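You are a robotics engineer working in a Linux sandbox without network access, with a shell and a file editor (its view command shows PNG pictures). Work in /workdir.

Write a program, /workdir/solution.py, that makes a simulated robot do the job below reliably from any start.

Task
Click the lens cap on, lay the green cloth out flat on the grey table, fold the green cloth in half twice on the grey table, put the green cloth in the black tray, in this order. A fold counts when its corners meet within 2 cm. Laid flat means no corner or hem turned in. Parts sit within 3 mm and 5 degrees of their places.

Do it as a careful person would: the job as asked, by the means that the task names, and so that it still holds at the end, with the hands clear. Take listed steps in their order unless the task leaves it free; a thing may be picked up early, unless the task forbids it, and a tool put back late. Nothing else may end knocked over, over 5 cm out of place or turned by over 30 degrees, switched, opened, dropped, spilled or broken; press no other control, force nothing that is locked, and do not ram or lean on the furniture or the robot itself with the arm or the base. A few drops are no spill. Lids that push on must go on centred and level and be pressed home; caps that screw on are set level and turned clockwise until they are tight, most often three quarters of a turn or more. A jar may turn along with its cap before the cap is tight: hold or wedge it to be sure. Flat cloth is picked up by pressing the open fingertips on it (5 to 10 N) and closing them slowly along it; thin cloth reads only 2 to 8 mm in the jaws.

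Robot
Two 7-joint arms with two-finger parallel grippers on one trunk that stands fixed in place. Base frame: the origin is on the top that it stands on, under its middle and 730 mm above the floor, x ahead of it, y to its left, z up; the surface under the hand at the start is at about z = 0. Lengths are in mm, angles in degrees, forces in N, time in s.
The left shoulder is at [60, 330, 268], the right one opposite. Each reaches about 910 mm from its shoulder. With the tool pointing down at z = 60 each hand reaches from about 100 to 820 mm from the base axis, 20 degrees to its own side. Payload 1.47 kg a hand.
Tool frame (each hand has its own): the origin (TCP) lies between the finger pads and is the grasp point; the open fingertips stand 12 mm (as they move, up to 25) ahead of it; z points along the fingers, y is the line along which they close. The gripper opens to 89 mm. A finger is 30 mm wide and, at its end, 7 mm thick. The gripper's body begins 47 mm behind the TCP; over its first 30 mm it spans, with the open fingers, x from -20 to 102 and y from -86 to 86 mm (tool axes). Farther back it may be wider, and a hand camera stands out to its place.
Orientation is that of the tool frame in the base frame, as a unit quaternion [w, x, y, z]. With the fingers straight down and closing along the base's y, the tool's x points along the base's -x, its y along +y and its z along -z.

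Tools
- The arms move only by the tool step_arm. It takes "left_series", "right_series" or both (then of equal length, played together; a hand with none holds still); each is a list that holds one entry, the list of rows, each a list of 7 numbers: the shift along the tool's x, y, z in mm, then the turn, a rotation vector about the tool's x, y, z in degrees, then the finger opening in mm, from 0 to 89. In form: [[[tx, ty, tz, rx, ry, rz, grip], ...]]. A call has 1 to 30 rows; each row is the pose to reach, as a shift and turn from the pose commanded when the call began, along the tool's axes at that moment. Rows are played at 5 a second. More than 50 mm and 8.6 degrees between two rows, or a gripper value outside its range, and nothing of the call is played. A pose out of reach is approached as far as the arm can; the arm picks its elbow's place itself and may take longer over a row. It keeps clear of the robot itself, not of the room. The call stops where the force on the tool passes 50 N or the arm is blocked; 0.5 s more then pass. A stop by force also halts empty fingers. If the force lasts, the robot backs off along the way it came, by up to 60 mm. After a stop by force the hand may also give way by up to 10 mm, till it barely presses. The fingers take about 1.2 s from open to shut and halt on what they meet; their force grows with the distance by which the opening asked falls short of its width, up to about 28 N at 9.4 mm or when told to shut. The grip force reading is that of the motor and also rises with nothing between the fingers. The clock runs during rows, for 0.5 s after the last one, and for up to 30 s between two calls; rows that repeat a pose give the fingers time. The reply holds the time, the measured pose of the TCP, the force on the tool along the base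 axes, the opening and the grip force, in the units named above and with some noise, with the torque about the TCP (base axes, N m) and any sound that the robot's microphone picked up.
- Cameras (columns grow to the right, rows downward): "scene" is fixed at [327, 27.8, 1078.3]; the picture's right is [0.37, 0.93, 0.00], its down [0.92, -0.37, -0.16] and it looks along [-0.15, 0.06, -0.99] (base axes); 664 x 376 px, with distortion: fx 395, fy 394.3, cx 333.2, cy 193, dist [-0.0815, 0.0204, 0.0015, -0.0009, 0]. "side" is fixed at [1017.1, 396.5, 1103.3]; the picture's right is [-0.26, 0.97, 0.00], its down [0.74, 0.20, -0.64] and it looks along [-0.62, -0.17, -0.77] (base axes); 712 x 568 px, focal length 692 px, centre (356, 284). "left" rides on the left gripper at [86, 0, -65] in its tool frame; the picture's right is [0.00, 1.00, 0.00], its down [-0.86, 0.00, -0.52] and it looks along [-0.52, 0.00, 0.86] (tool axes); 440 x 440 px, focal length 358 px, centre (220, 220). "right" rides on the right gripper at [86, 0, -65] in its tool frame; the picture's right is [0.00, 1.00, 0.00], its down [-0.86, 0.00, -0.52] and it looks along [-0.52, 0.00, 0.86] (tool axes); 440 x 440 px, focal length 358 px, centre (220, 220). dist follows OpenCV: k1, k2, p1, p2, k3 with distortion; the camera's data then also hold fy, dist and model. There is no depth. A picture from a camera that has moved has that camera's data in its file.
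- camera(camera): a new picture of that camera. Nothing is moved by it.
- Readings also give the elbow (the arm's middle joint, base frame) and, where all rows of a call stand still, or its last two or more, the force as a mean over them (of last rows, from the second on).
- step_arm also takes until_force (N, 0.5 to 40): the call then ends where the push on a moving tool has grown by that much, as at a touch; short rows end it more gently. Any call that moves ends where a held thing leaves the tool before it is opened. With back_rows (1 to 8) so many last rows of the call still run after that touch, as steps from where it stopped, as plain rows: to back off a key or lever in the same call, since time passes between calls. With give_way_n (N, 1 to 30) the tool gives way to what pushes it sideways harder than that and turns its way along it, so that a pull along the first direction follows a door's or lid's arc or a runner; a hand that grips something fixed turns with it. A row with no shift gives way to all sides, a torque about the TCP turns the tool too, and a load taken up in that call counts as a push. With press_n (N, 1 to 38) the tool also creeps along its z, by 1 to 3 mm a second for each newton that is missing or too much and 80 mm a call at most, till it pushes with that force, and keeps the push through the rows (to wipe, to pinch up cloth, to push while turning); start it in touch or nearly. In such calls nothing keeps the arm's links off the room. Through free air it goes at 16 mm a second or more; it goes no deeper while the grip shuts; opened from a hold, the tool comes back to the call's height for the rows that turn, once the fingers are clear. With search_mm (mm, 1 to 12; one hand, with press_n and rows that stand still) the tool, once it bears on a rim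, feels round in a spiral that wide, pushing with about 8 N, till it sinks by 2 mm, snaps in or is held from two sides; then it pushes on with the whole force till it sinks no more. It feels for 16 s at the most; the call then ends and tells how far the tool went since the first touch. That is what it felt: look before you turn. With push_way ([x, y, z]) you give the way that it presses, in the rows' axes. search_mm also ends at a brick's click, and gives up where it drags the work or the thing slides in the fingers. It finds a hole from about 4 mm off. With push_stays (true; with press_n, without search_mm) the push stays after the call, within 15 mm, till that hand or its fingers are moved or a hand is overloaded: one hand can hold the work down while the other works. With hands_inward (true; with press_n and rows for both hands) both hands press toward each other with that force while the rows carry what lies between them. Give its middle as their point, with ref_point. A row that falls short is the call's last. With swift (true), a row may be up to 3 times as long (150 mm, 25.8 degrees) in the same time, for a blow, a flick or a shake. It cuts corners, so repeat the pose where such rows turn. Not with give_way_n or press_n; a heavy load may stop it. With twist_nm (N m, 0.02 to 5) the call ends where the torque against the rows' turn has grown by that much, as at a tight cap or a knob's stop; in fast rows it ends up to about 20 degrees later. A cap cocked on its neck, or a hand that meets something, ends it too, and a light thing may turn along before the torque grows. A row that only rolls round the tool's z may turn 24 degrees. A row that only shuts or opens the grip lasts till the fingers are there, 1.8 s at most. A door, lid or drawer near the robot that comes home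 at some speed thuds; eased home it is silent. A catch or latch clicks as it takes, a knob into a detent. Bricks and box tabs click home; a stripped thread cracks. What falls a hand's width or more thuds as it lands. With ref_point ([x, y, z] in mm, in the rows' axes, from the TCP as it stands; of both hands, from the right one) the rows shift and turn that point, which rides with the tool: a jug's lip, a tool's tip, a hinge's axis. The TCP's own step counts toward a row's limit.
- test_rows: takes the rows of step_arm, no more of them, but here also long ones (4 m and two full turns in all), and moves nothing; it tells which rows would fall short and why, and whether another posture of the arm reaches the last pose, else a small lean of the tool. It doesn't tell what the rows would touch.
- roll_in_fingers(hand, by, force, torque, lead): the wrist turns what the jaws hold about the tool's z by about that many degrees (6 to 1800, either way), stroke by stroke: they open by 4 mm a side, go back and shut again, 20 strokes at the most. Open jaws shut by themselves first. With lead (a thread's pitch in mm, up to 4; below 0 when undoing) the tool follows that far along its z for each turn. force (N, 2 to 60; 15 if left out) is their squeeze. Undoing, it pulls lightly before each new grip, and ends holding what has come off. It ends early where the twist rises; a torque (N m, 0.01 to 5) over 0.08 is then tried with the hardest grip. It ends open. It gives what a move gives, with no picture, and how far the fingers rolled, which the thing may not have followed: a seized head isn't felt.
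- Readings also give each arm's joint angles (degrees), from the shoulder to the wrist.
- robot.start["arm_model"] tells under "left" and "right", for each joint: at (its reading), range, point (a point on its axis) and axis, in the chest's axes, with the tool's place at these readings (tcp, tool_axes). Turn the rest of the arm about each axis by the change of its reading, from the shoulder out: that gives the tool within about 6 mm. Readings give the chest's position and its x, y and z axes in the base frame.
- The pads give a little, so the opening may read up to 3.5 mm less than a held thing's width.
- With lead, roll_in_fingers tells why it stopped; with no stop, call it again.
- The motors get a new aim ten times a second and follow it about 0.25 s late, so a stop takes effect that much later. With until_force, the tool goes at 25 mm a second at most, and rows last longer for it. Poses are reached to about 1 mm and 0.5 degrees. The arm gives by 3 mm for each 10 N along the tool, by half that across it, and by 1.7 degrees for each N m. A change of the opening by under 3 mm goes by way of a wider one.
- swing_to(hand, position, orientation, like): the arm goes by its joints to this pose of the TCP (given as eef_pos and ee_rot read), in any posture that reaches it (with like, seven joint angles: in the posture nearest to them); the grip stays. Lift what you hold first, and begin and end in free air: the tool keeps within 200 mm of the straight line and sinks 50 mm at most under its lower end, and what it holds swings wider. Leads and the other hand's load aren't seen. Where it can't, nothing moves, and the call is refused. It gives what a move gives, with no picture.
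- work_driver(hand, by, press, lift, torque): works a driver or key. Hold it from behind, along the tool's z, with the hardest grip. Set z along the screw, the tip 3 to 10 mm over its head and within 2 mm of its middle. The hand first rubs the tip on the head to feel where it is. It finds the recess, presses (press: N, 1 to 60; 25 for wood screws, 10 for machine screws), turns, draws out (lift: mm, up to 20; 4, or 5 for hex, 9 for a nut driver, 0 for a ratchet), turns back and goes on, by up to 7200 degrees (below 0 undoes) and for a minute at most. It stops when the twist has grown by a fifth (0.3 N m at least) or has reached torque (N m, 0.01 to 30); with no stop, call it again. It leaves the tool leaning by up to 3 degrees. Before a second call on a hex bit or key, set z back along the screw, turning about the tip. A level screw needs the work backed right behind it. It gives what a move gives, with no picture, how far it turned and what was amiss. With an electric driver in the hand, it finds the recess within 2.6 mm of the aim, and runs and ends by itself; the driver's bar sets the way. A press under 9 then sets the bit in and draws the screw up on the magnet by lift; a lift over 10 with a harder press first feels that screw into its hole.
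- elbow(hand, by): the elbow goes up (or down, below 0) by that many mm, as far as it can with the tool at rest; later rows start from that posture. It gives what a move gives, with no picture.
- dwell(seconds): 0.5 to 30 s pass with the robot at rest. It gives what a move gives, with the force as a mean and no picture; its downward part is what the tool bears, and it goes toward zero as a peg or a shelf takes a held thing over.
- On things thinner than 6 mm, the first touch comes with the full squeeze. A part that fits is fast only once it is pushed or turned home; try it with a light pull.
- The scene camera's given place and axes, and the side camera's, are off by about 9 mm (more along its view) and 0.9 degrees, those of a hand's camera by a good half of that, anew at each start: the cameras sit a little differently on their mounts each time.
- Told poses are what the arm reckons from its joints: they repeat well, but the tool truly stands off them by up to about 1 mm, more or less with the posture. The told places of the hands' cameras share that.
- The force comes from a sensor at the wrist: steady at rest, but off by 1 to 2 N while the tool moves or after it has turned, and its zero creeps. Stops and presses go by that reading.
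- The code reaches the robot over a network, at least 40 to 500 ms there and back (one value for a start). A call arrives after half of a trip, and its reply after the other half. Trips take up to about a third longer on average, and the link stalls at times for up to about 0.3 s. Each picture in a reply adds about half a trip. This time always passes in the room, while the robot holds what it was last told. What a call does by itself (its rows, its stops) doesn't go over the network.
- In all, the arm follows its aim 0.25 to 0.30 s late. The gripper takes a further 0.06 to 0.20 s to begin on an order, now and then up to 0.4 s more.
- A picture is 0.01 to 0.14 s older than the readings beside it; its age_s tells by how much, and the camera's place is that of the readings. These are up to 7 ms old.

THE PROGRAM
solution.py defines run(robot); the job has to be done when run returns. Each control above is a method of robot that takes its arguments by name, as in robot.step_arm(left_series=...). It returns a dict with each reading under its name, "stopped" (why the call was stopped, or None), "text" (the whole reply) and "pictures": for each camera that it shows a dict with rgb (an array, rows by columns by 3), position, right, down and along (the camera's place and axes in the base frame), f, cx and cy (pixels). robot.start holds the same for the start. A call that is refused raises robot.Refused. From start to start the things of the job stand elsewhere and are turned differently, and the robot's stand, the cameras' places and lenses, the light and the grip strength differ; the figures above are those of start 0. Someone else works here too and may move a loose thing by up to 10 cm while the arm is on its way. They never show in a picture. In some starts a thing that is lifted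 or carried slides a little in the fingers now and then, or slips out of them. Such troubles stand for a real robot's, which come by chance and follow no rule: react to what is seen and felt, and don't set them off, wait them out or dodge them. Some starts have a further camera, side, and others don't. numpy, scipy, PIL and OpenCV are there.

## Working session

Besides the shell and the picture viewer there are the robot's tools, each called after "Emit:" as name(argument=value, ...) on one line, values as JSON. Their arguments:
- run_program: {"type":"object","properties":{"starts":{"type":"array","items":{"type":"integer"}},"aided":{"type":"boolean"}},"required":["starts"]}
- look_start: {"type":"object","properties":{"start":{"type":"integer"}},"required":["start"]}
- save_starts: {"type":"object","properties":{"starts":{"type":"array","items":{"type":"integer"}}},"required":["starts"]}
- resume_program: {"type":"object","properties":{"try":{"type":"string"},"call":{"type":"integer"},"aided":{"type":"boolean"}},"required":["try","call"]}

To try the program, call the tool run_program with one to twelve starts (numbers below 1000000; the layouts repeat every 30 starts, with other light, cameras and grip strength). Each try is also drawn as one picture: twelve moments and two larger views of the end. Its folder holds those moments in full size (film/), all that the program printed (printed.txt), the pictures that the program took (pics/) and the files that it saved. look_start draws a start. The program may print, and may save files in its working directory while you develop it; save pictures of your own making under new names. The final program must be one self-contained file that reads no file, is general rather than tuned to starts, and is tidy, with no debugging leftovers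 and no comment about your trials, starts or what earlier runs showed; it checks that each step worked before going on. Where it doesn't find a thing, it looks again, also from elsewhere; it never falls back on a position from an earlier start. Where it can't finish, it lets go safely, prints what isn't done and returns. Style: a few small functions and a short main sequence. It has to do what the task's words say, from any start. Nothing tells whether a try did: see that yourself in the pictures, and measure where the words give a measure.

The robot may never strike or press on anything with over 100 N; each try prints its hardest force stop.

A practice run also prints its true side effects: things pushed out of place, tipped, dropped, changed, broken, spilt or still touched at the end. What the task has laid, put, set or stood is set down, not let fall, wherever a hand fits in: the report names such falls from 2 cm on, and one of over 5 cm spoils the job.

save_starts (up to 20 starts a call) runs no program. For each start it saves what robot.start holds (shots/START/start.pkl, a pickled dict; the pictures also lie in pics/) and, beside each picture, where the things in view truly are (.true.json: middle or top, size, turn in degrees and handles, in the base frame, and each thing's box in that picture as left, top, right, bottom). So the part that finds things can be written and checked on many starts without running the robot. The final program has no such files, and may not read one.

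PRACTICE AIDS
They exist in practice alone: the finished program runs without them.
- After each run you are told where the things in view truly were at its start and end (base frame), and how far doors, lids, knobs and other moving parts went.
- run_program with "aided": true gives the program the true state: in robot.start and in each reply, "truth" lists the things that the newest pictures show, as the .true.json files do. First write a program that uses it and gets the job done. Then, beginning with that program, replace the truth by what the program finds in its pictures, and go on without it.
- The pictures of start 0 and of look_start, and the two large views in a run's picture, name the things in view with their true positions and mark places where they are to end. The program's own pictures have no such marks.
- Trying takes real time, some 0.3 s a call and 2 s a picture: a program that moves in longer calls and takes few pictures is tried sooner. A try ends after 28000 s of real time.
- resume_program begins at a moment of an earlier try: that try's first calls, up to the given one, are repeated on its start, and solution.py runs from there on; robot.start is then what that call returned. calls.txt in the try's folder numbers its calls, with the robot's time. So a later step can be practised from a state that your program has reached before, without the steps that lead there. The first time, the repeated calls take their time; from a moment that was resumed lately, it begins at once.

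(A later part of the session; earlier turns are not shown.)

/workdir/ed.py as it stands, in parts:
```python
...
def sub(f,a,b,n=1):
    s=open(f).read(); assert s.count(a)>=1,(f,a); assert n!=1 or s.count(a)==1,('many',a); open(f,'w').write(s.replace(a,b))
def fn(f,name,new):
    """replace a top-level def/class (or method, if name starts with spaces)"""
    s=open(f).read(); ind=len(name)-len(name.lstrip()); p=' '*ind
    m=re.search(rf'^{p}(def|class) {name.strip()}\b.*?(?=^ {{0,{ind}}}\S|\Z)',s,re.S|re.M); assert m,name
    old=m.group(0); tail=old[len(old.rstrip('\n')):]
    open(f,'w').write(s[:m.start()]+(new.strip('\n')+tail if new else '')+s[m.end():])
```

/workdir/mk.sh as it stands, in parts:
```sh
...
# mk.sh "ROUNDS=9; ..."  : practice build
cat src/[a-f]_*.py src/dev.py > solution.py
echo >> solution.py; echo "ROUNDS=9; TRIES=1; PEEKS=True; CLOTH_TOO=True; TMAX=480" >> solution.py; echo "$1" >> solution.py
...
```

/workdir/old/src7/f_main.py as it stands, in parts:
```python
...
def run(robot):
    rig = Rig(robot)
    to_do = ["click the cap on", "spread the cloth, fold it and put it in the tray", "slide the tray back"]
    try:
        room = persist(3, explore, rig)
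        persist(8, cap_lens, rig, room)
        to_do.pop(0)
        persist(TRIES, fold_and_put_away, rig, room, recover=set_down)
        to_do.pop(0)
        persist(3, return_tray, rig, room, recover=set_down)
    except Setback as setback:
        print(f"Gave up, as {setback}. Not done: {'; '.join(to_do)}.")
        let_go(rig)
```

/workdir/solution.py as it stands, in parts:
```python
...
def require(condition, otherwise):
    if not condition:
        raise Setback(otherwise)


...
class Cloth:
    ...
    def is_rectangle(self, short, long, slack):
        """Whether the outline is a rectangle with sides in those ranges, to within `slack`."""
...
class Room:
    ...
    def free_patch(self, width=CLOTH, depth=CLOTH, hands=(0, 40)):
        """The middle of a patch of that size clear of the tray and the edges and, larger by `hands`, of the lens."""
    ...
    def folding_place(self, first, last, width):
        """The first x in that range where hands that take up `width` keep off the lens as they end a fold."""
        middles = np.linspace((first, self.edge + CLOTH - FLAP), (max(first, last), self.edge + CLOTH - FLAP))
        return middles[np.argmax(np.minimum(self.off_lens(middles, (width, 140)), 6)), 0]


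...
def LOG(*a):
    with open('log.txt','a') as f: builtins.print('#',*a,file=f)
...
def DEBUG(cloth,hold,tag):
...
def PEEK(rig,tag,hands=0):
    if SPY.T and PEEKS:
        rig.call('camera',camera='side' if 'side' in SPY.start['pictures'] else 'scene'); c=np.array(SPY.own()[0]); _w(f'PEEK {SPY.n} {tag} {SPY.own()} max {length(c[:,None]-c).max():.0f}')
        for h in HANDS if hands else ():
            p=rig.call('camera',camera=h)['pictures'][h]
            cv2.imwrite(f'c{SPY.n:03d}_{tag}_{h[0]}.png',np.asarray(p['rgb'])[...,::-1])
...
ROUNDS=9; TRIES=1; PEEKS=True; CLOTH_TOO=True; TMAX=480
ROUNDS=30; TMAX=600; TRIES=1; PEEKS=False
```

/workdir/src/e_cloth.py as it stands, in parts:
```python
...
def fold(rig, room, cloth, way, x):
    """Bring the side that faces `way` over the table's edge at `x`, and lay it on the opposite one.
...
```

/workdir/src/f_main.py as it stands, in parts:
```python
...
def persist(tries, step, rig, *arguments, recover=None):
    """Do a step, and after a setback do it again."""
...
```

```bash
cd /workdir && cat src/c_room.py src/d_cap.py
```

```text
# ---------------------------------------------------------------- the table and what stands on it

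class Room:
    """What is known of the table and the things on it."""

    def __init__(self, edge, end, tray):
        self.edge, self.end = edge, end     # y of the long edge, x of the end
        self.tray = self.tray_home = tray
        self.lens = None

    def margin(self, points):
        """How far points lie inside the table's edge and end."""
        return np.minimum(points[..., 1] - self.edge, self.end - points[..., 0])

    def off_tray(self, points):
        return outside(points - self.tray[:2], TRAY, self.tray[2])

    def off_lens(self, middles, size, yaw=0.0):
        """How far rectangles with those middles keep off the lens."""
        return outside(self.lens[:2] - middles, size, yaw) - LENS_RADIUS

    def free_patch(self, width=CLOTH, depth=CLOTH, hands=(0, 40)):
        """The middle of a patch of that size clear of the tray and the edges and, larger by `hands`, of the lens."""
        middles = grid((self.end - 400, self.edge), (self.end - 160, self.edge + 300), 0, 3)[..., :2].reshape(-1, 2)
        clear = np.min([self.margin(middles + (width / 2, -depth / 2)),
                        (self.off_lens(middles, np.add((width, depth), hands)) - 10) / 2,
                        middles[:, 0] - width / 2 - (self.tray[0] + TRAY[0] / 2) - 15], 0)
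        handy = length(middles - (self.end - 200, self.edge + depth / 2))
        return middles[np.argmax(np.minimum(clear, 10) - 0.02 * handy)]

    def folding_place(self, first, last, width):
        """The first x in that range where hands that take up `width` keep off the lens as they end a fold."""
        middles = np.linspace((first, self.edge + CLOTH - FLAP), (max(first, last), self.edge + CLOTH - FLAP))
        return middles[np.argmax(np.minimum(self.off_lens(middles, (width, 140)), 6)), 0]


def lookouts(rig):
    """Overviews from one place after another in front of the left arm."""
    for turn, radius in ((10, 280), (-40, 280), (35, 300), (-20, 430), (-75, 300), (-10, 240)):
        heading = rig.ahead + turn
        rig.swing(LEFT, viewpoint(at(rig.shoulder[LEFT] + radius * unit(heading), 0), OVERHEAD, heading, -8))
        yield rig.look()


def first_found(views, find, what):
    for view in views:
        try:
            found = find(view)
        except Setback:
            continue
        if found is not None:
            return found
    raise Setback(f"{what} is nowhere to be seen")


def mount_error(frame, *marks):
    """The error of the camera's mount that makes views agree. Each mark is a list of (view, place seen)."""
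    def misfit(guess):
        rays = [View(view.picture, frame, guess[:6]).project(at(place, seen[2])) - view.project(seen)
                for place, sightings in zip(guess[6:].reshape(-1, 2), marks) for view, seen in sightings]
        return np.r_[guess[:6] / MOUNT_PLAY, np.ravel(rays) / 0.3]

    fit = optimize.least_squares(misfit, np.r_[np.zeros(6), np.ravel([sightings[0][1][:2] for sightings in marks])])
    LOG('mount', fit.x.round(2), (0.3 * fit.fun[6:]).round(1))
    require(abs(fit.fun).max() < 6, "the views don't agree")
    return fit.x[:6]


def explore(rig):
    """Look round: find the cloth, the table's corner beside it, the tray and the lens; calibrate the camera."""
    rig.use_frame(0.0)
    rig.camera_error = np.zeros(6)
    rig.swing(RIGHT, rig.rest)
    further = lookouts(rig)
    around = [next(further), next(further)]
    middle = first_found(chain(around[::-1], further), Cloth, "the cloth").middle
    above = []
    for turn in (-80, -15, 55):
        rig.go(LEFT, viewpoint(at(middle, 0), OVERHEAD, rig.facing(middle) + turn))
        above.append(rig.look())
    caps = ((view, find_cap(view, at(view.place, 0), 700)) for view in around + above)
    marks = [(view, at(Cloth(view).middle, 2)) for view in above], [pair for pair in caps if pair[1] is not None]
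    rig.camera_error = mount_error(rig.frame, *filter(None, marks))
    yaw, edge, end = find_table([rig.view(view.picture) for view in above], middle)
    LOG('table', yaw, round(edge), round(end))
    rig.use_frame(yaw)
    view = rig.view(above[1].picture)
    room = Room(edge, end, find_tray(view, view.place))
    require(min(room.margin(np.array([room.tray[:2], *rig.shoulder.values()]))) > 0, "the table's edges are unclear")
    return room


def overview(rig, room, wide=False):
    """Look down on the end of the table, if `wide` as far as the parked tray, with the right hand out of the way."""
    back, height = (325, OVERHEAD + 60) if wide else (225, OVERHEAD - 60)
    rig.rise(150)
    rig.swing(RIGHT, rig.rest)
    rig.swing(LEFT, viewpoint(np.array([room.end - back, room.edge + 150, 0]), height, -90))
    if rig.grip[LEFT] < 70:
        rig.go(LEFT, Pose(grip=OPEN))
    view = rig.look()
    if (cap := find_cap(view, at(room.lens, SEAT), 150)) is not None:
        room.lens = cap
    return view


def slide_tray(rig, room, route):
    """Take the tray by its near wall and slide it through the places (x, y, yaw) of the route."""
    def on_wall(tray, height=36.0):
        return Pose(at(tray[:2] + (-30, -TRAY[1] / 2 + 1) @ axes(tray[2]), height), aim(tray[2]))

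    require(rig.go(RIGHT, on_wall(room.tray, 130)._replace(grip=30), on_wall(room.tray, 62))
            and rig.go(RIGHT, on_wall(room.tray), until_force=8), "the fingers don't get down to the tray's wall")
    rig.go(RIGHT, Pose(grip=SHUT))
    require(rig.holds(RIGHT), "the fingers missed the tray's wall")
    rig.go(RIGHT, *map(on_wall, route), step=25)
    rig.go(RIGHT, Pose(grip=24))
    room.tray = find_tray(overview(rig, room, wide=True), route[-1])
    require(length(room.tray[:2] - route[-1][:2]) < 20 and abs(room.tray[2] - route[-1][2]) < 8,
            "the tray didn't come along")


def tray_lane(room):
    """The y along which the tray passes the lens."""
    return np.clip(room.lens[1] - TRAY[1] / 2 - LENS_RADIUS - 20, room.edge + 40, room.edge + 90)


def park_tray(rig, room):
    """Slide the tray out of the way, unless it is there; gives an overview."""
    view = overview(rig, room, wide=True)
    x, y, yaw = room.tray = find_tray(view, room.tray)
    stop, lane = room.end - 535, tray_lane(room)
    if -12 < x - stop < 20 and abs(y - lane) < 30 and abs(yaw) < 9:
        return view
    slide_tray(rig, room, np.array([(x, lane, yaw / 2), (max(x - 60, stop), lane, 0), (stop, lane, 0)]))
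    return rig.look()


def return_tray(rig, room):
    room.tray = find_tray(overview(rig, room, wide=True), room.tray)
    (x, _, yaw), lane = room.tray_home, tray_lane(room)
    slide_tray(rig, room, np.array([(x - 60, lane, 0), (x, lane, yaw / 2), room.tray_home]))


# ---------------------------------------------------------------- the lens cap

def go_round(rig, pose):
    """Take the left hand to a pose in an arc round its shoulder."""
    shoulder = rig.shoulder[LEFT]
    ends = [(length(place[:2] - shoulder), rig.facing(place), place[2], t)
            for t, place in enumerate((rig.place(LEFT), pose.place))]
    turn = Slerp([0, 1], Rotation.concatenate([rig.turn(LEFT), pose.turn]))
    require(rig.go(LEFT, *(Pose(at(shoulder + radius * unit(angle), height), turn(t), pose.grip)
                           for radius, angle, height, t in np.linspace(*ends, 7)[1:])), "the left hand is held up")


def close_look(rig, target):
    go_round(rig, viewpoint(target, 200, rig.facing(target), -52))
    return rig.look()


def on_cap(foot, heading, lean):
    """The pose that has a cap, standing at `foot`, between the fingertips."""
    turn = aim(heading, lean)
    return Pose(foot + at(-8 * unit(heading), 9) - turn.apply([0, 0, 21.5]), turn)


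def raised(pose, by):
    return pose._replace(place=pose.place + (0, 0, by))


def locate_lens(rig, room):
    def find(view):
        foot = find_lens(view, room)
        return None if foot is None else find_ring(close_look(rig, at(foot, RING_HEIGHT)), foot, 25)

    return first_found(lookouts(rig), find, "the lens")


def locate_cap(rig):
    def find(view):
        foot = find_cap(view, at(view.place, 0), 700)
        return None if foot is None else find_cap(close_look(rig, at(foot, 16)), foot, 30, np.eye(3))

    return first_found(lookouts(rig), find, "the cap")


def approach_cap(rig, room, cap, lean):
    """Go over the cap for the grasp that leaves the hand the most room; gives that grasp."""
    def room_for_hand(heading):
        fingers_and_camera = cap[:2] + [(0, -46), (0, 46), (110, 0)] @ axes(heading)
        return min(room.off_lens(cap[:2] + 45 * unit(heading), (140, 140), heading),
                   np.clip(room.off_tray(fingers_and_camera).min() - 10, -10, 20)) - abs(heading - rig.facing(cap)) / 4

    for heading in sorted(rig.facing(cap) + np.arange(-75, 76, 15), key=room_for_hand, reverse=True):
        grasp = on_cap(at(cap, 0), heading, lean)._replace(grip=74)
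        if rig.can_go(LEFT, grasp):
            go_round(rig, raised(grasp, HOVER))
            if rig.can_go(LEFT, *(raised(grasp, by) for by in (56, 39, 22, 0))):
                return grasp
    raise Setback("the cap is out of reach")


def grip_cap(rig, cap, grasp):
    """Close the fingers on the cap; gives its place in the tool's frame."""
    cap = find_cap(rig.look(), cap, 12, np.eye(3))
    require(cap is not None, "the cap has been moved")
    rig.go(LEFT, raised(grasp, 22), step=25)
    require(rig.go(LEFT, grasp, until_force=4), "the fingers met something")
    rig.go(LEFT, Pose(grip=40))
    require(abs(rig.gap(LEFT) - 54.5) < 2.5, "the cap is not in the fingers")
    return rig.turn(LEFT).inv().apply(cap - rig.place(LEFT))


def centre_cap(rig, room, held):
    """Bring the held cap just over the lens, also if it has sunk in the fingers."""
    level = False
    for tolerance in (0.7, 0.7, 0.7, 1.0, 1.0, 1.5, 2.0):
        view, cap = rig.look(), rig.place(LEFT) + rig.turn(LEFT).apply(held)
        seen = find_cap(view, cap - (0, 0, 4), 7, np.array([view.axes[0], (0, 0, 1)]), arc=55)
        if seen is not None:
            level, cap, held = True, seen, rig.turn(LEFT).inv().apply(seen - rig.place(LEFT))
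        ring = find_ring(view, room.lens, 20)
        require(ring is not None, "the lens is not where it was")
        ring += (ring - view.place) * (room.lens[2] - ring[2]) / (ring[2] - view.place[2])
        offset = ring + at(-unit(rig.facing(ring)), SEAT - RING_HEIGHT + 11) - cap
        LOG('centre', offset.round(1), seen is not None, held.round(1), SPY.T.get('lens cap', {}).get('tilt'))
        if length(offset[:2]) < tolerance and abs(offset[2]) < 2.5:
            return require(level, "the cap has tilted in the fingers")
        offset[2] = max(offset[2], -6)
        rig.go(LEFT, Pose(rig.place(LEFT) + offset * (1 - 0.3 / max(length(offset[:2]), 1))), least=2)
    raise Setback("the cap won't line up with the lens")


def press_down(rig, *forces):
    """Press straight down with one force after another, until something clicks."""
    clicks = rig.clicks
    for force in forces:
        if rig.clicks == clicks:
            rig.go(LEFT, Pose(), least=5, push_way=rig.turn(LEFT).inv().apply([0, 0, -1]).tolist(), press_n=force)


def release_cap(rig, clear):
    rig.go(LEFT, Pose(), Pose(grip=74), least=2)
    rig.rise(clear, [LEFT])


def put_cap_back(rig, grasp):
    above = raised(grasp, HOVER)._replace(grip=None)
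    if rig.holds(LEFT) and rig.place(LEFT)[2] > HOVER:
        rig.rise(above.place[2], [LEFT])
        go_round(rig, above)
        rig.go(LEFT, Pose(grasp.place - (0, 0, 3)), until_force=5)
    release_cap(rig, above.place[2])


def is_capped(rig, room):
    view = close_look(rig, at(room.lens, RING_HEIGHT))
    ring = find_ring(view, room.lens, 20)
    LOG('capped', SPY.T.get('lens cap'), SPY.T.get('camera lens'))
    if ring is not None: LOG('seen', (c := find_cap(view, ring + (0, 0, SEAT - RING_HEIGHT), 20, np.eye(3))) is not None and (c - ring - (0, 0, 6)).round(1))  # DEV
    return ring is not None and find_cap(view, ring + (0, 0, SEAT - RING_HEIGHT), 8, np.eye(3)) is not None


def holds_fast(rig, seated):
    """Grip the cap again and pull lightly. If the lens comes along, set it down; else the cap stays in the hand."""
    go_round(rig, raised(seated, 25))
    empty = rig.load(LEFT)
    rig.go(LEFT, seated, until_force=4)
    rig.go(LEFT, Pose(grip=40))
    rig.go(LEFT, Pose(seated.place + (0, 0, 8)), Pose(), least=3)
    LOG('pull', rig.load(LEFT) - empty)
    if rig.load(LEFT) - empty < 1.5:
        return False
    rig.go(LEFT, Pose(seated.place), least=4)
    release_cap(rig, seated.place[2] + 30)
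    return True


def cap_lens(rig, room):
    """Set the cap on the lens, let it go and click it home with the fingertips."""
    room.lens, cap = locate_lens(rig, room), locate_cap(rig)
    nearest = length(np.array([cap[:2], room.lens[:2]]) - rig.shoulder[LEFT]).min()
    lean = np.interp(nearest, (100, 170), (-35, -25))       # the wrist needs the room
    over_lens = on_cap(at(room.lens, HOVER), rig.facing(room.lens), lean)
    clear = over_lens.place[2]
    grasp = approach_cap(rig, room, cap, lean)
    try:
        held = grip_cap(rig, cap, grasp)
        rig.rise(clear, [LEFT])
        go_round(rig, over_lens)
        centre_cap(rig, room, held)
        clicks = rig.clicks
        press_down(rig, 6, 10)
        seated = Pose(rig.place(LEFT), rig.turn(LEFT), 74)
        release_cap(rig, clear + 8)
        rig.go(LEFT, Pose(grip=SHUT))
        press_down(rig, 6, 22, 36)
        rig.rise(clear + 25, [LEFT])
        require(rig.clicks > clicks and is_capped(rig, room) or holds_fast(rig, seated), "the cap didn't click")
    except Setback:
        put_cap_back(rig, grasp)
        raise
```

```bash
cd /workdir && cat src/e_cloth.py
```

```text
# ---------------------------------------------------------------- handling the cloth

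ALONG = {LEFT: aim(-90), RIGHT: aim(-90)}                   # the fingers close along the line
ACROSS = {LEFT: aim(0, 15), RIGHT: aim(0)}                  # or across it,
LEANING_APART = {LEFT: aim(0, -10), RIGHT: aim(0, 18)}      # also where they have to come close together
OVER_TRAY = {LEFT: aim(0, -18), RIGHT: aim(0, 10)}          # and near the right shoulder


class Hold(namedtuple("Hold", "middle line span stance opening", defaults=(ALONG, NIP))):
    """A level line with a hand at each end, the left one ahead; `stance` is each hand's turn from the line."""

    def poses(self, height, middle=None, roll=0.0, grip=None):
        """The poses that have the fingertips on the line, taken to that height and middle."""
        middle = self.middle if middle is None else np.array(middle)
        frame = Rotation.from_euler("ZX", [self.line, roll], degrees=True)
        return {hand: Pose(at(middle + SIDE[hand] * self.span / 2 * unit(self.line), height)
                           - (frame * turn).apply([0, 0, TIP]), frame * turn, grip)
                for hand, turn in self.stance.items()}

    def shifted(self, rig, shift=(0, 0), up=0.0, apart=0.0, grip=None):
        """The poses that the hands have now, shifted."""
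        return {hand: Pose(rig.place(hand) + at(shift + SIDE[hand] * apart / 2 * unit(self.line), up), grip=grip)
                for hand in self.stance}


def hold_between(left, right):
    return Hold((left + right) / 2, bearing(left - right), length(left - right))


def single_hold(rig, hand, point, closing, opening=NIP):
    """One hand's hold on a point, with the fingers closing that way."""
    facing = rig.facing(point, hand)
    return Hold(point, facing + wrap(closing - 90 - facing, 180), 0, {hand: aim(0)}, opening)


def in_reach(rig, hold):
    return all(255 < length(pose.place[:2] - rig.shoulder[hand]) < REACH for hand, pose in hold.poses(0).items())


def make_way(rig, hand):
    """Take the other hand out of the way."""
    if hand == LEFT:
        rig.swing(RIGHT, rig.rest)
    else:
        rig.swing(LEFT, Pose(at(rig.shoulder[LEFT] + (400, -100), 300), aim(0)))


def drawn_back(opening):
    """How much less far the fingertips reach with that opening than shut."""
    return 12.5 * (opening / OPEN) ** 3


def press_on(rig, hold):
    """Press the open fingertips on the cloth; gives the height that they came to."""
    require(rig.move(hold.poses(110, grip=hold.opening)), "the hands can't get over the cloth")
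    rig.move(hold.poses(12 - drawn_back(hold.opening)), step=30)
    require(not rig.state["stopped"], "the hands met something over the cloth")
    for rows in (5, 3, 3):
        rig.move(hold.shifted(rig), least=rows, press_n=7)
        if max(map(rig.load, hold.stance)) < -3.5:
            break
    return np.mean([rig.place(hand)[2] for hand in hold.stance]) - TIP


def carry(rig, *waypoints, step=36.0):
    """Move with the cloth in hand, and make sure that it is still there."""
    require(rig.move(*waypoints, step=step) and all(map(rig.holds, waypoints[0])), "the cloth didn't come along")


def pinch(rig, hold):
    """Close the pressed fingertips slowly along the cloth, and lift it a little; gives the new hold."""
    slack = np.clip(hold.span - 160, 0, hold.opening - 6) if hold.stance is ALONG else 0
    press_on(rig, hold)
    rig.move(hold.shifted(rig, apart=-slack, grip=SHUT), least=6, press_n=7)
    rig.move(hold.shifted(rig), least=2, press_n=3)
    carry(rig, hold.shifted(rig, up=30), step=15)
    return hold._replace(span=hold.span - slack)


def slide(rig, hold, pivot, goal, turn=0.0):
    """Slide the cloth under the fingertips, so that its point `pivot` comes to `goal` while it turns by `turn`."""
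    shift = goal + (hold.middle - pivot) @ axes(turn) - hold.middle
    shift *= 1 + 1.5 / max(length(shift), 3)        # the arms give a little
    height = press_on(rig, hold)
    rig.move(*(hold._replace(line=hold.line + t * turn).poses(height, hold.middle + t * t * shift)
               for t in np.linspace(0, 1, 2 + int(abs(turn) / 7.5))[1:]), step=16, press_n=7)


def clamp(rig, room, hem, widest=OPEN):
    """Take a side that juts over the table's edge near its ends, with one finger of each hand under all layers.

    Gives the hold. If the right fingers stay more than `widest` apart, they have the hem edgewise and let it go.
    """
    (right, _), (left, _) = hem
    right, left, stance = (right + 25, left - 25, ACROSS) if left - right > 220 else (right + 25, left - 10, LEANING_APART)
    hold = Hold(np.array([(right + left) / 2, room.edge]), 0, max(left - right, 120), stance)
    flap = room.edge - hem[:, 1].mean()

    def lower_finger_at(inward, height, opening):
        inward, height = (inward, height) + (opening / 2, -drawn_back(opening)) @ axes(SCOOP)
        return hold.poses(height, hold.middle + (0, inward), SCOOP, opening)

    rig.rise()
    rig.move(hold.poses(110, hold.middle, 10, 88), lower_finger_at(-18 - flap, 14, 88))
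    require(rig.move(lower_finger_at(-8 - flap, -20, 88), lower_finger_at(9 - flap, -33, 88), step=25),
            "the fingers don't get under the hem")
    PEEK(rig, 'under')
    rig.move(lower_finger_at(-10, -18, 88), lower_finger_at(-8.5, 0, 72),
             *(lower_finger_at(-7, 7.5, opening) for opening in (54, 36, 18, SHUT)), least=4)
    PEEK(rig, 'clamped', 1)
    LOG('gaps', rig.gap(LEFT), rig.gap(RIGHT), 'F', *(rig.frame.apply(rig.state[h + '_wrist_force']).round() for h in HANDS))
    if not all(map(rig.holds, HANDS)) or rig.gap(RIGHT) > widest:
        rig.move(hold.poses(18, hold.middle - (0, 22), 12, 36), hold.poses(70, hold.middle - (0, 28)), least=4)
        raise Setback("the hem is not flat in the fingers")
    return hold


def let_hem_fall(rig, hold, way):
    """Open the leading fingers, so that the clamped hem tips over along `way`, and lift the hands off."""
    rig.move(hold.shifted(rig, 14 * unit(way), 1, grip=30), hold.shifted(rig, 24 * unit(way), 45), least=4)


def lay_diagonally(rig, room, hand):
    """Lay the cloth that hangs from one hand down across the free part of the table."""
    middle = room.free_patch()
    end, way, hang = (middle + (120, 105), 39, 380) if hand == LEFT else (middle + (-60, 100), 90, 260)
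    hold, start = Hold(end, way, 0, {hand: ALONG[hand]}), end - (hang + 25) * unit(way)
    carry(rig, hold.poses(330, rig.place(hand)[:2]), hold.poses(hang + 60, start))
    carry(rig, hold.poses(hang + 20, start), hold.poses(hang - 12, start + 45 * unit(way)), hold.poses(15), step=26)
    rig.move(hold.shifted(rig, 15 * unit(way), grip=60), least=4)
    rig.rise()


def lift_taut(rig, room, hold):
    """Lift the pinched cloth and draw it taut in the air, along the table; gives the new hold."""
    station = room.free_patch() - (0, 30)
    carry(rig, *(hold._replace(line=(1 - t) * hold.line).poses(170 + 180 * t ** 0.5, (1 - t) * hold.middle + t * station)
                 for t in np.linspace(0.05, 1, 5)))
    hold = hold._replace(middle=station, line=0)
    rig.move(hold._replace(span=min(hold.span + 150, 390)).poses(350), until_force=2)
    span = length(rig.place(LEFT) - rig.place(RIGHT))
    LOG('span', round(hold.span), round(span), 'gaps', rig.gap(LEFT), rig.gap(RIGHT))
    return hold._replace(span=span - 5)


def draw_in(rig, room, hold, end, height, roll=0.0):
    """Lower the hanging cloth beside the table and draw it in over the edge."""
    x, beside = min(end[0], room.end - 180), room.edge - 30
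    carry(rig, hold.poses(370, (x, beside), -25), hold.poses(150, (x, beside), -10),
          hold.poses(70, (x, beside + 50), roll), hold.poses(height + 13, end - (0, 45), roll),
          hold.poses(height, end, roll), step=32)


def set_down(rig, room):
    """After a setback: lay down what the hands still hold of the cloth, and open them."""
    holding = [hand for hand in HANDS if rig.holds(hand) and rig.place(hand)[2] > 70][:1]
    rig.move({hand: Pose(grip=36) for hand in HANDS if hand not in holding})
    rig.rise()
    for hand in holding:
        make_way(rig, hand)
        lay_diagonally(rig, room, hand)


# ---------------------------------------------------------------- spreading the cloth

def pinch_point(cloth, room, near, closing, spare):
    """The point closest to `near` where both fingertips land on cloth that lies firm, with some to spare."""
    points = near + grid((-90, -90), (91, 91), 0, 2)[..., :2].reshape(-1, 2)
    points = points[(cloth.cover(points) > 0.5) & (room.off_lens(points, (134, 40), closing) > 2)]
    for offset in np.linspace(-1, 1, 5) * (NIP / 2 + spare):
        tip = points[:, None] + np.c_[np.full(15, offset), np.linspace(-14, 14, 15)] @ axes(closing)
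        firm = (room.margin(tip) > -5) | (room.off_tray(tip) < 0)
        points = points[((cloth.cover(tip) * firm).mean(1) > 0.62) & (abs(room.off_tray(tip) + 5).min(1) > 12)]
    return points[np.argmin(length(points - near))] if len(points) else None


def hold_at_ends(rig, cloth, room, start, end, spare):
    """The hold near two places of the outline; None if the hands can't take it."""
    line = wrap(bearing(end - start) - 35, 180) + 35
    right, left = (pinch_point(cloth, room, place, line, spare) for place in sorted((start, end), key=unit(line).dot))
    if left is None or right is None:
        return None
    hold = hold_between(left, right)
    return hold if hold.span > 165 and in_reach(rig, hold) else None


def hems(cloth, held_side):
    """(merit, start, end) of the stretches of the outline that look like a free hem, best first."""
    choices = []
    for first, last in permutations(cloth.bends, 2):
        points = cloth.stretch(first, last)
        chord = points[-1] - points[0]
        share, outward = length(chord) / CLOTH, unit(bearing(chord) - 90)
        worse, better = sorted([cloth.bends[first], cloth.bends[last]])
        merit = (np.interp(share, (0.64, 0.92, 0.97), (0.64, 0.92, 0.97 + 1.2 * cloth.spread ** 3)) + better + 0.6 * worse
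                 - abs((points - points[0]) @ outward).max() / 40 - 0.7 * (outward @ held_side > 0.8))
        if 0.64 < share < 1.08 and merit > 0.7:
            choices.append((merit, points[0], points[-1]))
    return sorted(choices, key=lambda choice: -choice[0])[:12]


def far_pairs(cloth, held_side, random):
    """(0, one, other) of the outline's tips that lie far apart and look most like free corners, best first."""
    def merit(pair):
        ends = cloth.outline[list(pair)]
        return (length(ends[1] - ends[0]) / CLOTH + 0.3 * sum(map(cloth.bends.get, pair))
                - (ends.mean(0) - cloth.middle) @ held_side / 160 + random.uniform(0, 0.15))

    tips = list(cloth.bends)
    tips = [tips[k] for k in cv2.convexHull(cloth.outline[tips].astype(np.float32), returnPoints=False)[:, 0]]
    return [(0, *cloth.outline[list(pair)]) for pair in sorted(combinations(tips, 2), key=merit, reverse=True)[:12]]


def corner_hold(rig, cloth, room, held_side, spare, random):
    """The left hand's hold on what looks most like a free corner."""
    def merit(index):
        arm = cloth.outline[index] - cloth.middle
        return cloth.bends[index] + (length(arm) - arm @ held_side) / 400 + random.uniform(0, 0.15)

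    for index in sorted(cloth.bends, key=merit, reverse=True):
        corner = cloth.outline[index]
        inward = cloth.outline[length(cloth.outline - corner) < 50].mean(0) - corner
        point = pinch_point(cloth, room, corner, bearing(inward) + 90, spare)
        if point is not None and in_reach(rig, hold := single_hold(rig, LEFT, point, bearing(inward) + 90)):
            return hold
    raise Setback("the cloth offers no hold")


def hang_by_tips(rig, room, hold):
    """Pinch the cloth up at two places, let the rest fall open and lay it down again."""
    hold = lift_taut(rig, room, pinch(rig, hold))
    depth = min(CLOTH, CLOTH ** 2 / (hold.span + 64))
    draw_in(rig, room, hold, room.free_patch(max(hold.span + 64, CLOTH), depth, (60, 0)) + (0, depth / 2 - 30), 9)
    rig.move(hold.shifted(rig, apart=NIP - 6, grip=NIP), least=4)


def hang_by_hem(rig, room, hold, hem_middle):
    """Slide a whole hem over the table's edge, hang the cloth up by it and lay it down again."""
    x, y = room.free_patch()
    jutting = np.array([x, room.edge - FLAP])
    slide(rig, hold, hem_middle, jutting, -hold.line)
    hold = clamp(rig, room, jutting + [(-CLOTH / 2, 0), (CLOTH / 2, 0)])
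    carry(rig, hold.poses(110, jutting + (0, 70), 15), hold.poses(350, jutting + (0, 120), -10))
    draw_in(rig, room, hold, jutting + (0, CLOTH - 43), 16, -8)
    let_hem_fall(rig, hold, 90)
    slide(rig, hold._replace(middle=jutting + (0, CLOTH - 70), span=240), jutting - (0, 16), (x, y - CLOTH / 2))


def comb(rig, room, hold):
    """Slide the cloth out by its far side until the near side hangs down and falls open, and slide it back taut."""
    x, y = room.free_patch()
    slide(rig, hold, hold.middle, (x, room.edge + 140), -hold.line)
    rig.move(hold.shifted(rig, (0, y + CLOTH / 2 - 55 - room.edge - 140)), step=14, press_n=7)


def iron(rig, room, cloth, corner):
    """Turn a corner's tip out: one fingertip pins the cloth while the other wipes outward."""
    way = bearing(corner - cloth.middle)
    hold = single_hold(rig, LEFT if length(corner - rig.shoulder[LEFT]) > 280 else RIGHT, corner - 42 * unit(way), way, 4)
    if room.off_lens(corner - 18 * unit(way), (140, 50), way) > 0 and in_reach(rig, hold):
        make_way(rig, *hold.stance)
        press_on(rig, hold)
        rig.move(hold.shifted(rig, 24 * unit(way), grip=52), least=10, press_n=7)
        rig.rise()


def spread_once(rig, room, cloth, moves, stuck, random):
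    """Make the move that suits how the cloth lies after the moves so far; gives its name."""
    if cloth.spread > 0.93 and room.margin(cloth.outline).min() <= -6 and moves[-1] != "slide":
        DEBUG(cloth, None, "slide")
        far = hold_between(*cloth.side(90))
        slide(rig, far._replace(middle=far.middle - 55 * unit(far.line + 90), span=220), far.middle,
              room.free_patch() + (0, CLOTH / 2), -far.line)
        return "slide"
    turned_in = [corner for corner in cloth.quadrangle() if 7.5 < length(cloth.outline - corner).min() < 22]
    if cloth.spread > 0.95 and turned_in and moves[-1] != "iron":
        DEBUG(cloth, None, "iron")
        for corner in turned_in:
            iron(rig, room, cloth, corner)
        return "iron"
    held_side = np.array({"corner": unit(39), "tips": (0, 1)}.get(moves[-1], (0, 0)))
    choices = hems(cloth, held_side) + far_pairs(cloth, held_side, random)
    spare = random.uniform(12, 30) if moves[-1] == "miss" else 9
    for merit, start, end in choices:
        way, middle = bearing(end - start), (start + end) / 2
        hold = Hold(middle + 55 * unit(way + 90), wrap(way, 180), 200)
        if merit > 1.6 and length(end - start) > CLOTH - 25 and cloth.spread > 0.6 and in_reach(rig, hold):
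            if abs(way) < 50:
                DEBUG(cloth, hold, f"hem {merit:.2f} {length(end - start):.0f}")
                hang_by_hem(rig, room, hold, middle)
                return "hem"
            if abs(way) > 160 and cloth.spread > 0.75 and "comb" not in moves[-3:]:
                DEBUG(cloth, hold, f"comb {merit:.2f} {length(end - start):.0f}")
                comb(rig, room, hold)
                return "comb"
    for merit, start, end in [] if stuck else choices:
        if hold := hold_at_ends(rig, cloth, room, start, end, spare):
            DEBUG(cloth, hold, f"tips {merit:.2f} {length(end - start):.0f}")
            hang_by_tips(rig, room, hold)
            return "tips"
    hold = corner_hold(rig, cloth, room, held_side, spare, random)
    DEBUG(cloth, hold, "corner")
    pinch(rig, hold)
    lay_diagonally(rig, room, LEFT)
    return "corner"


def spread_cloth(rig, room):
    """Work on the cloth until it lies flat as a whole square; gives its outline."""
    random, moves, spreads = np.random.default_rng(0), [None], []
    for _ in range(ROUNDS):
        view = persist(3, park_tray, rig, room, recover=set_down)
        cloth = first_found(chain([view], lookouts(rig)), Cloth, "the cloth")
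        if cloth.spread > 0.9:
            cloth = Cloth(overview(rig, room))
        whole = (0.96 * CLOTH, 1.05 * CLOTH)
        if cloth.spread > 0.95 and cloth.is_rectangle(whole, whole, 9) and room.margin(cloth.outline).min() > -6:
            DEBUG(cloth, None, "flat")
            return cloth
        if rig.state["t"] > TMAX: break  # DEV
        spreads = [cloth.spread] if moves[-1] == "corner" else spreads + [cloth.spread]
        stuck = (moves[-1] == "tips" and cloth.spread < 0.3
                 or len(spreads) > 3 and max(spreads[-3:]) < min(spreads[-4] + 0.08, 0.8))
        try:
            moves.append(spread_once(rig, room, cloth, moves, stuck, random))
        except Setback as setback:
            print("Trying again:", setback)
            moves.append("miss")
            set_down(rig, room)
    DEBUG(Cloth(overview(rig, room)), None, "last")
    raise Setback("the cloth won't lie flat")


# ---------------------------------------------------------------- folding the cloth and putting it away

def line_up(rig, room, cloth, way, ends, goal):
    """Turn and slide the cloth until its side that faces `way` lies along the table's edge, its middle at `goal`.

    As a jutting hem droops, that side is reckoned from its `ends` in the cloth's frame. Gives the cloth and the side.
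    """
    for tolerance in (3, 3.5, 4, 5, 6):
        origin, frame = cloth.frame(way)
        hem, turn = origin + ends @ frame, wrap(-bearing((ends[1] - ends[0]) @ frame))
        LOG('edge', (hem - goal).round(1).tolist(), round(turn, 1))
        if abs(hem[:, 1] - goal[1]).max() < tolerance and abs(hem[:, 0].mean() - goal[0]) < 15:
            return cloth, hem
        if cloth.spread > 0.75:
            leading = 0.82 if goal[1] < hem[:, 1].mean() else 0.18
            hold = Hold(origin + leading * (hem.mean(0) - origin), -turn, 220)
        elif cloth.spread > 0.37:
            hold = Hold((origin + hem.mean(0)) / 2, 90 - turn, 210)
        else:
            hold = Hold((origin + hem.mean(0)) / 2 + 14 * unit(-135 - turn), 20 - turn, 0, {LEFT: ALONG[LEFT]}, 80)
        slide(rig, hold, hem.mean(0), goal, turn)
        cloth, way = Cloth(overview(rig, room), cloth.height), -90
        DEBUG(cloth, None, "fold-edge")
    raise Setback("the cloth won't come to the table's edge")


def take_side(rig, room, cloth, way, x, widest=OPEN):
    """Let the side that faces `way` jut over the edge at `x` and clamp it; gives the cloth, that side and the hold."""
    origin, frame = cloth.frame(way)
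    ends = (cloth.side(way) - origin) @ frame.T
    for flap, widest in ((FLAP, widest), (FLAP - 4, widest), (FLAP, OPEN), (FLAP + 4, OPEN)):
        cloth, hem = line_up(rig, room, cloth, way, ends, (x, room.edge - flap))
        try:
            return cloth, hem, clamp(rig, room, hem, widest)
        except Setback as setback:
            print("Trying again:", setback)
            cloth, way = Cloth(overview(rig, room), cloth.height), -90
            DEBUG(cloth, None, "fold-edge")
    raise Setback("the hem can't be gripped")


def fold(rig, room, cloth, way, x):
    """Bring the side that faces `way` over the table's edge at `x`, and lay it on the opposite one.

    The hem is lifted until the crease is at the middle, so that it doesn't drag the lower half along.
    """
    cloth, hem, hold = take_side(rig, room, cloth, way, x, widest=9.4)
    near, far = hold_between(*hem[::-1]), hold_between(*cloth.side(90))
    stroke = far.middle - near.middle - (0, 2 * (room.edge - near.middle[1]) + cloth.height)
    LOG('fold', far.middle.round(1), round(far.line, 1), round(near.line, 1), round(far.span), round(near.span), stroke.round(1))
    arc = (0.1, 40, SCOOP), (0.33, 100, 15), (0.58, 138, 5), (0.75, 100, 0), (0.9, 52, -5), (1, 14 + cloth.height, -8)
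    carry(rig, *(hold._replace(line=t * (far.line + near.line)).poses(height, hold.middle + t * stroke, roll)
                 for t, height, roll in arc), step=16)
    PEEK(rig, 'down', 1); LOG('gaps', rig.gap(LEFT), rig.gap(RIGHT))
    let_hem_fall(rig, hold, 90)
    return Cloth(overview(rig, room), 2 * cloth.height + 1)


def fold_twice(rig, room, cloth):
    cloth = fold(rig, room, cloth, -90, room.folding_place(room.free_patch()[0], room.end - 165, 300))
    DEBUG(cloth, None, "fold1")
    require(cloth.is_rectangle((140, 162), (300, 326), 10), "the first fold is not even")
    return fold_again(rig, room, cloth)


def fold_again(rig, room, cloth):
    cloth = fold(rig, room, cloth, 180, room.folding_place(room.end - 255, room.end - 225, 196))
    DEBUG(cloth, None, "fold2")
    require(cloth.is_rectangle((140, 168), (140, 168), 12), "the second fold is not even")
    return cloth


def put_in_tray(rig, room, cloth):
    """Lift the cloth by its four hems and lay it in the tray."""
    persist(3, park_tray, rig, room, recover=set_down)
    *_, hold = take_side(rig, room, cloth, 180, room.end - 258)
    carry(rig, hold.poses(60, hold.middle + (0, 25), 15), hold.poses(175, hold.middle + (0, 110)), step=20)
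    hold = hold._replace(line=room.tray[2], stance=OVER_TRAY)
    middle, inward = room.tray[:2] + 32 * unit(hold.line), unit(hold.line + 90)
    carry(rig, hold.poses(175, middle + 75 * inward), step=22)
    PEEK(rig, 'hung'); LOG('gaps', rig.gap(LEFT), rig.gap(RIGHT))
    carry(rig, *(hold.poses(height, middle + along * inward, roll) for height, along, roll in
                 ((140, 75, 0), (112, 55, 0), (48, -8, 5), (TRAY_FLOOR + 18, -38, 10))), step=14)
    PEEK(rig, 'laid')
    let_hem_fall(rig, hold, hold.line - 90)
    cloth = Cloth(overview(rig, room, wide=True), 10)
    DEBUG(cloth, None, "tray")
    require(cloth.is_rectangle((128, 176), (140, 176), 15) and room.off_tray(cloth.outline).max() < 0,
            "the cloth doesn't lie neatly in the tray")
```

```bash
cd /workdir && cat sm.py; cat ed.py; cat fc.py; ls; ls runs 2>/dev/null | tail -15
```

```text
import sys,glob,re
run=sys.argv[1]
st=sys.argv[2].split(',') if len(sys.argv)>2 else sorted((d.split('start')[1] for d in glob.glob(f'runs/{run}_*')),key=int)
for s in st:
    o=[]
    for l in open(f'runs/{run}_start{s}/log.txt'):
        m=re.match(r'CLOTH (\d+) t=(\d+) (\S+).* sp (\S+) \| (.*)',l)
        if m:
            n,t,tag,sp,r=m.groups()
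            if tag=='fold-edge': o.append('e')
            elif tag in('fold1','fold2','tray'):
                d=re.search(r'\) \[(.*)\]',r); d=d[1].split(', ') if d else ['?']*6
                o.append(f"{tag.upper()}@{n}[{','.join(d[:2] if tag=='fold1' else d[-1:])}]")
            elif tag in('flat','last'): o.append(f'{tag.upper()}@{n},t{t}')
            else: o.append(f'{tag}{sp[1:] if sp[0]=="0" else sp}')
        elif re.match(r'# (Trying|Gave|CRASH|CHECK)',l): o.append('<'+l[2:].strip().replace('Trying again: ','').replace('the ','')[:50]+'>')
        elif 'REFUSED' in l or ('>>' in l and not re.search('left the tool|felt|in reach|snap|fall short',l)): o.append('{'+l.strip()[:70]+'}')
    print(s,':',' '.join(o))
import re
def sub(f,a,b,n=1):
    s=open(f).read(); assert s.count(a)>=1,(f,a); assert n!=1 or s.count(a)==1,('many',a); open(f,'w').write(s.replace(a,b))
def fn(f,name,new):
    """replace a top-level def/class (or method, if name starts with spaces)"""
    s=open(f).read(); ind=len(name)-len(name.lstrip()); p=' '*ind
    m=re.search(rf'^{p}(def|class) {name.strip()}\b.*?(?=^ {{0,{ind}}}\S|\Z)',s,re.S|re.M); assert m,name
    old=m.group(0); tail=old[len(old.rstrip('\n')):]
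    open(f,'w').write(s[:m.start()]+(new.strip('\n')+tail if new else '')+s[m.end():])
# corner errors by layer: inward offsets (u: along fold-1 direction, v: along fold-2 direction), z
import sys,glob,re,numpy as np
np.set_printoptions(linewidth=220,suppress=True)
R={k:[] for k in('fold1','pre2','fold2','pre3','tray')}
for run in sys.argv[1].split(','):
  for d in sorted(glob.glob(f'runs/{run}_*')):
    order=None; prev=None
    for l in open(d+'/log.txt'):
        m=re.match(r'CLOTH \d+ \S+ (\S+).*\| \((\[\[.*\]\])',l)
        if not m: continue
        tag=m[1]; c=np.array(eval(m[2]),float)
        def add(k,c,U,V): e=c[order]-c[order[0]]; R[k].append((d[5:],np.r_[np.c_[e[:,:2]@U,e[:,:2]@V,e[:,2]][1:].ravel(),c[order[0],2],np.linalg.norm(c[:,None]-c,axis=-1).max()]))
        if tag=='fold1':
            o=np.argsort(prev[:,1]); b,a=sorted(o[:2],key=lambda i:prev[i,0]); B,A=sorted(o[2:],key=lambda i:prev[i,0]); order=[A,a,b,B]
            R[tag].append((d[5:],np.r_[(c[a]-c[A])[[1,0,2]],(c[b]-c[B])[[1,0,2]]*(1,-1,1),c[A,2],c[B,2]]))
        elif tag=='fold2' and order:
            p=prev; R['pre2'].append((d[5:],np.r_[(p[a]-p[A])*(-1,1,1),(p[b]-p[B])*(-1,-1,1),p[A,2],p[B,2]]))
            add(tag,c,(-1,0),(0,1))
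        elif tag=='tray' and order: add('pre3',prev,(0,-1),(-1,0)); add(tag,c,(0,-1),(-1,0))
        prev=c
for k in R:
    print(k,'(outward u, outward v, z):', 'a-A | b-B | zA zB' if k in('fold1','pre2') else 'a-A | b-A | B-A | zA max')
    X=np.array([x[1] for x in R[k]])
    for d,r in R[k]+[('median',np.median(X,0)),('sd',X.std(0))]:
        print(f'{d:13s}',' '.join(f'{v:4.0f}'+(' |' if i%3==2 else '') for i,v in enumerate(r)))
dv.py
ed.py
ex
f2.py
fc.py
ft.py
ik.py
kin.py
lf.sh
lg.py
lm.py
mc.py
mcl.py
md.py
md0.py
mg.py
mh.py
mk.sh
mont.py
mp.py
mt.py
mw.py
old
p1.py
p2.py
p3.py
p4.py
p5.py
p6.py
p7.py
pics
pk.py
rc.py
rs.sh
runs
shots
sm.py
solution.py
src
st.py
start0
t1.py
t10.py
t11.py
t12.py
t13.py
t2.py
t3.py
t4.py
t5.py
t6.py
t7.py
t8.py
t9.py
tl.py
v
039_start87
039_start88
039_start89
040_start64
040_start68
040_start69
040_start70
040_start71
040_start75
040_start76
040_start77
040_start79
040_start80
040_start81
040_start83
```

```bash
cd /workdir && mkdir -p old/src9 && cp src/* old/src9/ 2>/dev/null; cp old/src7/f_main.py src/f_main.py && cat > p8.py <<'EOF'
from ed import *
E='src/e_cloth.py'
sub(E,"+ cloth.height)\n    LOG('fold'","+ 2 * cloth.height - 2)\n    LOG('fold'")
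sub(E,"TRAY_FLOOR + 18","TRAY_FLOOR + 14")
fn(E,'fold_again','')
fn(E,'fold_twice','''
def fold_twice(rig, room, cloth):
    cloth = fold(rig, room, cloth, -90, room.folding_place(room.free_patch()[0], room.end - 165, 300))
    DEBUG(cloth, None, "fold1")
    require(cloth.is_rectangle((140, 162), (300, 326), 16), "the first fold is not even")
    cloth = fold(rig, room, cloth, 180, room.folding_place(room.end - 255, room.end - 225, 196))
    DEBUG(cloth, None, "fold2")
    require(cloth.is_rectangle((140, 168), (140, 168), 16), "the second fold is not even")
    return cloth
''')
EOF
python3 p8.py && cat > fin.py <<'EOF'
# build the clean program
import re,glob,sys
out=[]
for f in sorted(glob.glob('src/[a-f]_*.py')):
    txt=open(f).read().rstrip('\n')+'\n\n\n'
    for l in txt.split('\n')[:-1]:
        if re.match(r'\s*(LOG|DEBUG|PEEK)\(',l) or l.endswith('# DEV'): continue
        out.append(l)
s='\n'.join(out).rstrip('\n')+'\n'
s=s.replace('range(ROUNDS)','range(40)').replace('persist(TRIES','persist(3')
s=re.sub(r'\n{4,}','\n\n\n',s)
assert not re.search(r'LOG|DEBUG|PEEK|SPY|TMAX|ROUNDS|TRIES|DEV',s)
open(sys.argv[1] if len(sys.argv)>1 else 'solution.py','w').write(s)
EOF
python3 fin.py final.py && python3 -c "import final" && wc final.py && awk 'length>120' final.py | wc -l; ls runs/040_start64 | head -30; cat runs/040_start64/printed.txt; ls runs/040_start64/pics | head; ls runs/040_start64/film
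```

```text
 1177  6966 57114 final.py
4
calls.txt
d059.jpg
d072.jpg
d085.jpg
d100.jpg
d115.jpg
d137.jpg
d146.jpg
d156.jpg
d165.jpg
d175.jpg
d185.jpg
d197.jpg
film
film.png
log.txt
p003_left.pkl
p005_left.pkl
p007_left.pkl
p009_left.pkl
p011_left.pkl
p013_left.pkl
p015_left.pkl
p017_left.pkl
p019_left.pkl
p023_left.pkl
p029_left.pkl
p031_left.pkl
p033_left.pkl
p035_left.pkl
000_left.json
000_left.png
000_right.json
000_right.png
000_scene.json
000_scene.png
000_side.json
000_side.png
004_left.json
004_left.png
00_0s.png
01_25s.png
02_41s.png
03_63s.png
04_86s.png
05_110s.png
06_137s.png
07_174s.png
08_218s.png
09_272s.png
10_324s.png
11_397s.png
```

```bash
cd /workdir && awk 'length>120' final.py; cp final.py solution.py; df -h . | tail -1; du -sh runs
```

```text
    right, left, stance = (right + 25, left - 25, ACROSS) if left - right > 220 else (right + 25, left - 10, LEANING_APART)
    carry(rig, *(hold._replace(line=(1 - t) * hold.line).poses(170 + 180 * t ** 0.5, (1 - t) * hold.middle + t * station)
        merit = (np.interp(share, (0.64, 0.92, 0.97), (0.64, 0.92, 0.97 + 1.2 * cloth.spread ** 3)) + better + 0.6 * worse
    hold = single_hold(rig, LEFT if length(corner - rig.shoulder[LEFT]) > 280 else RIGHT, corner - 42 * unit(way), way, 4)
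/dev/vda        252G  6.2G   75G   8% /
4.6G	runs
```

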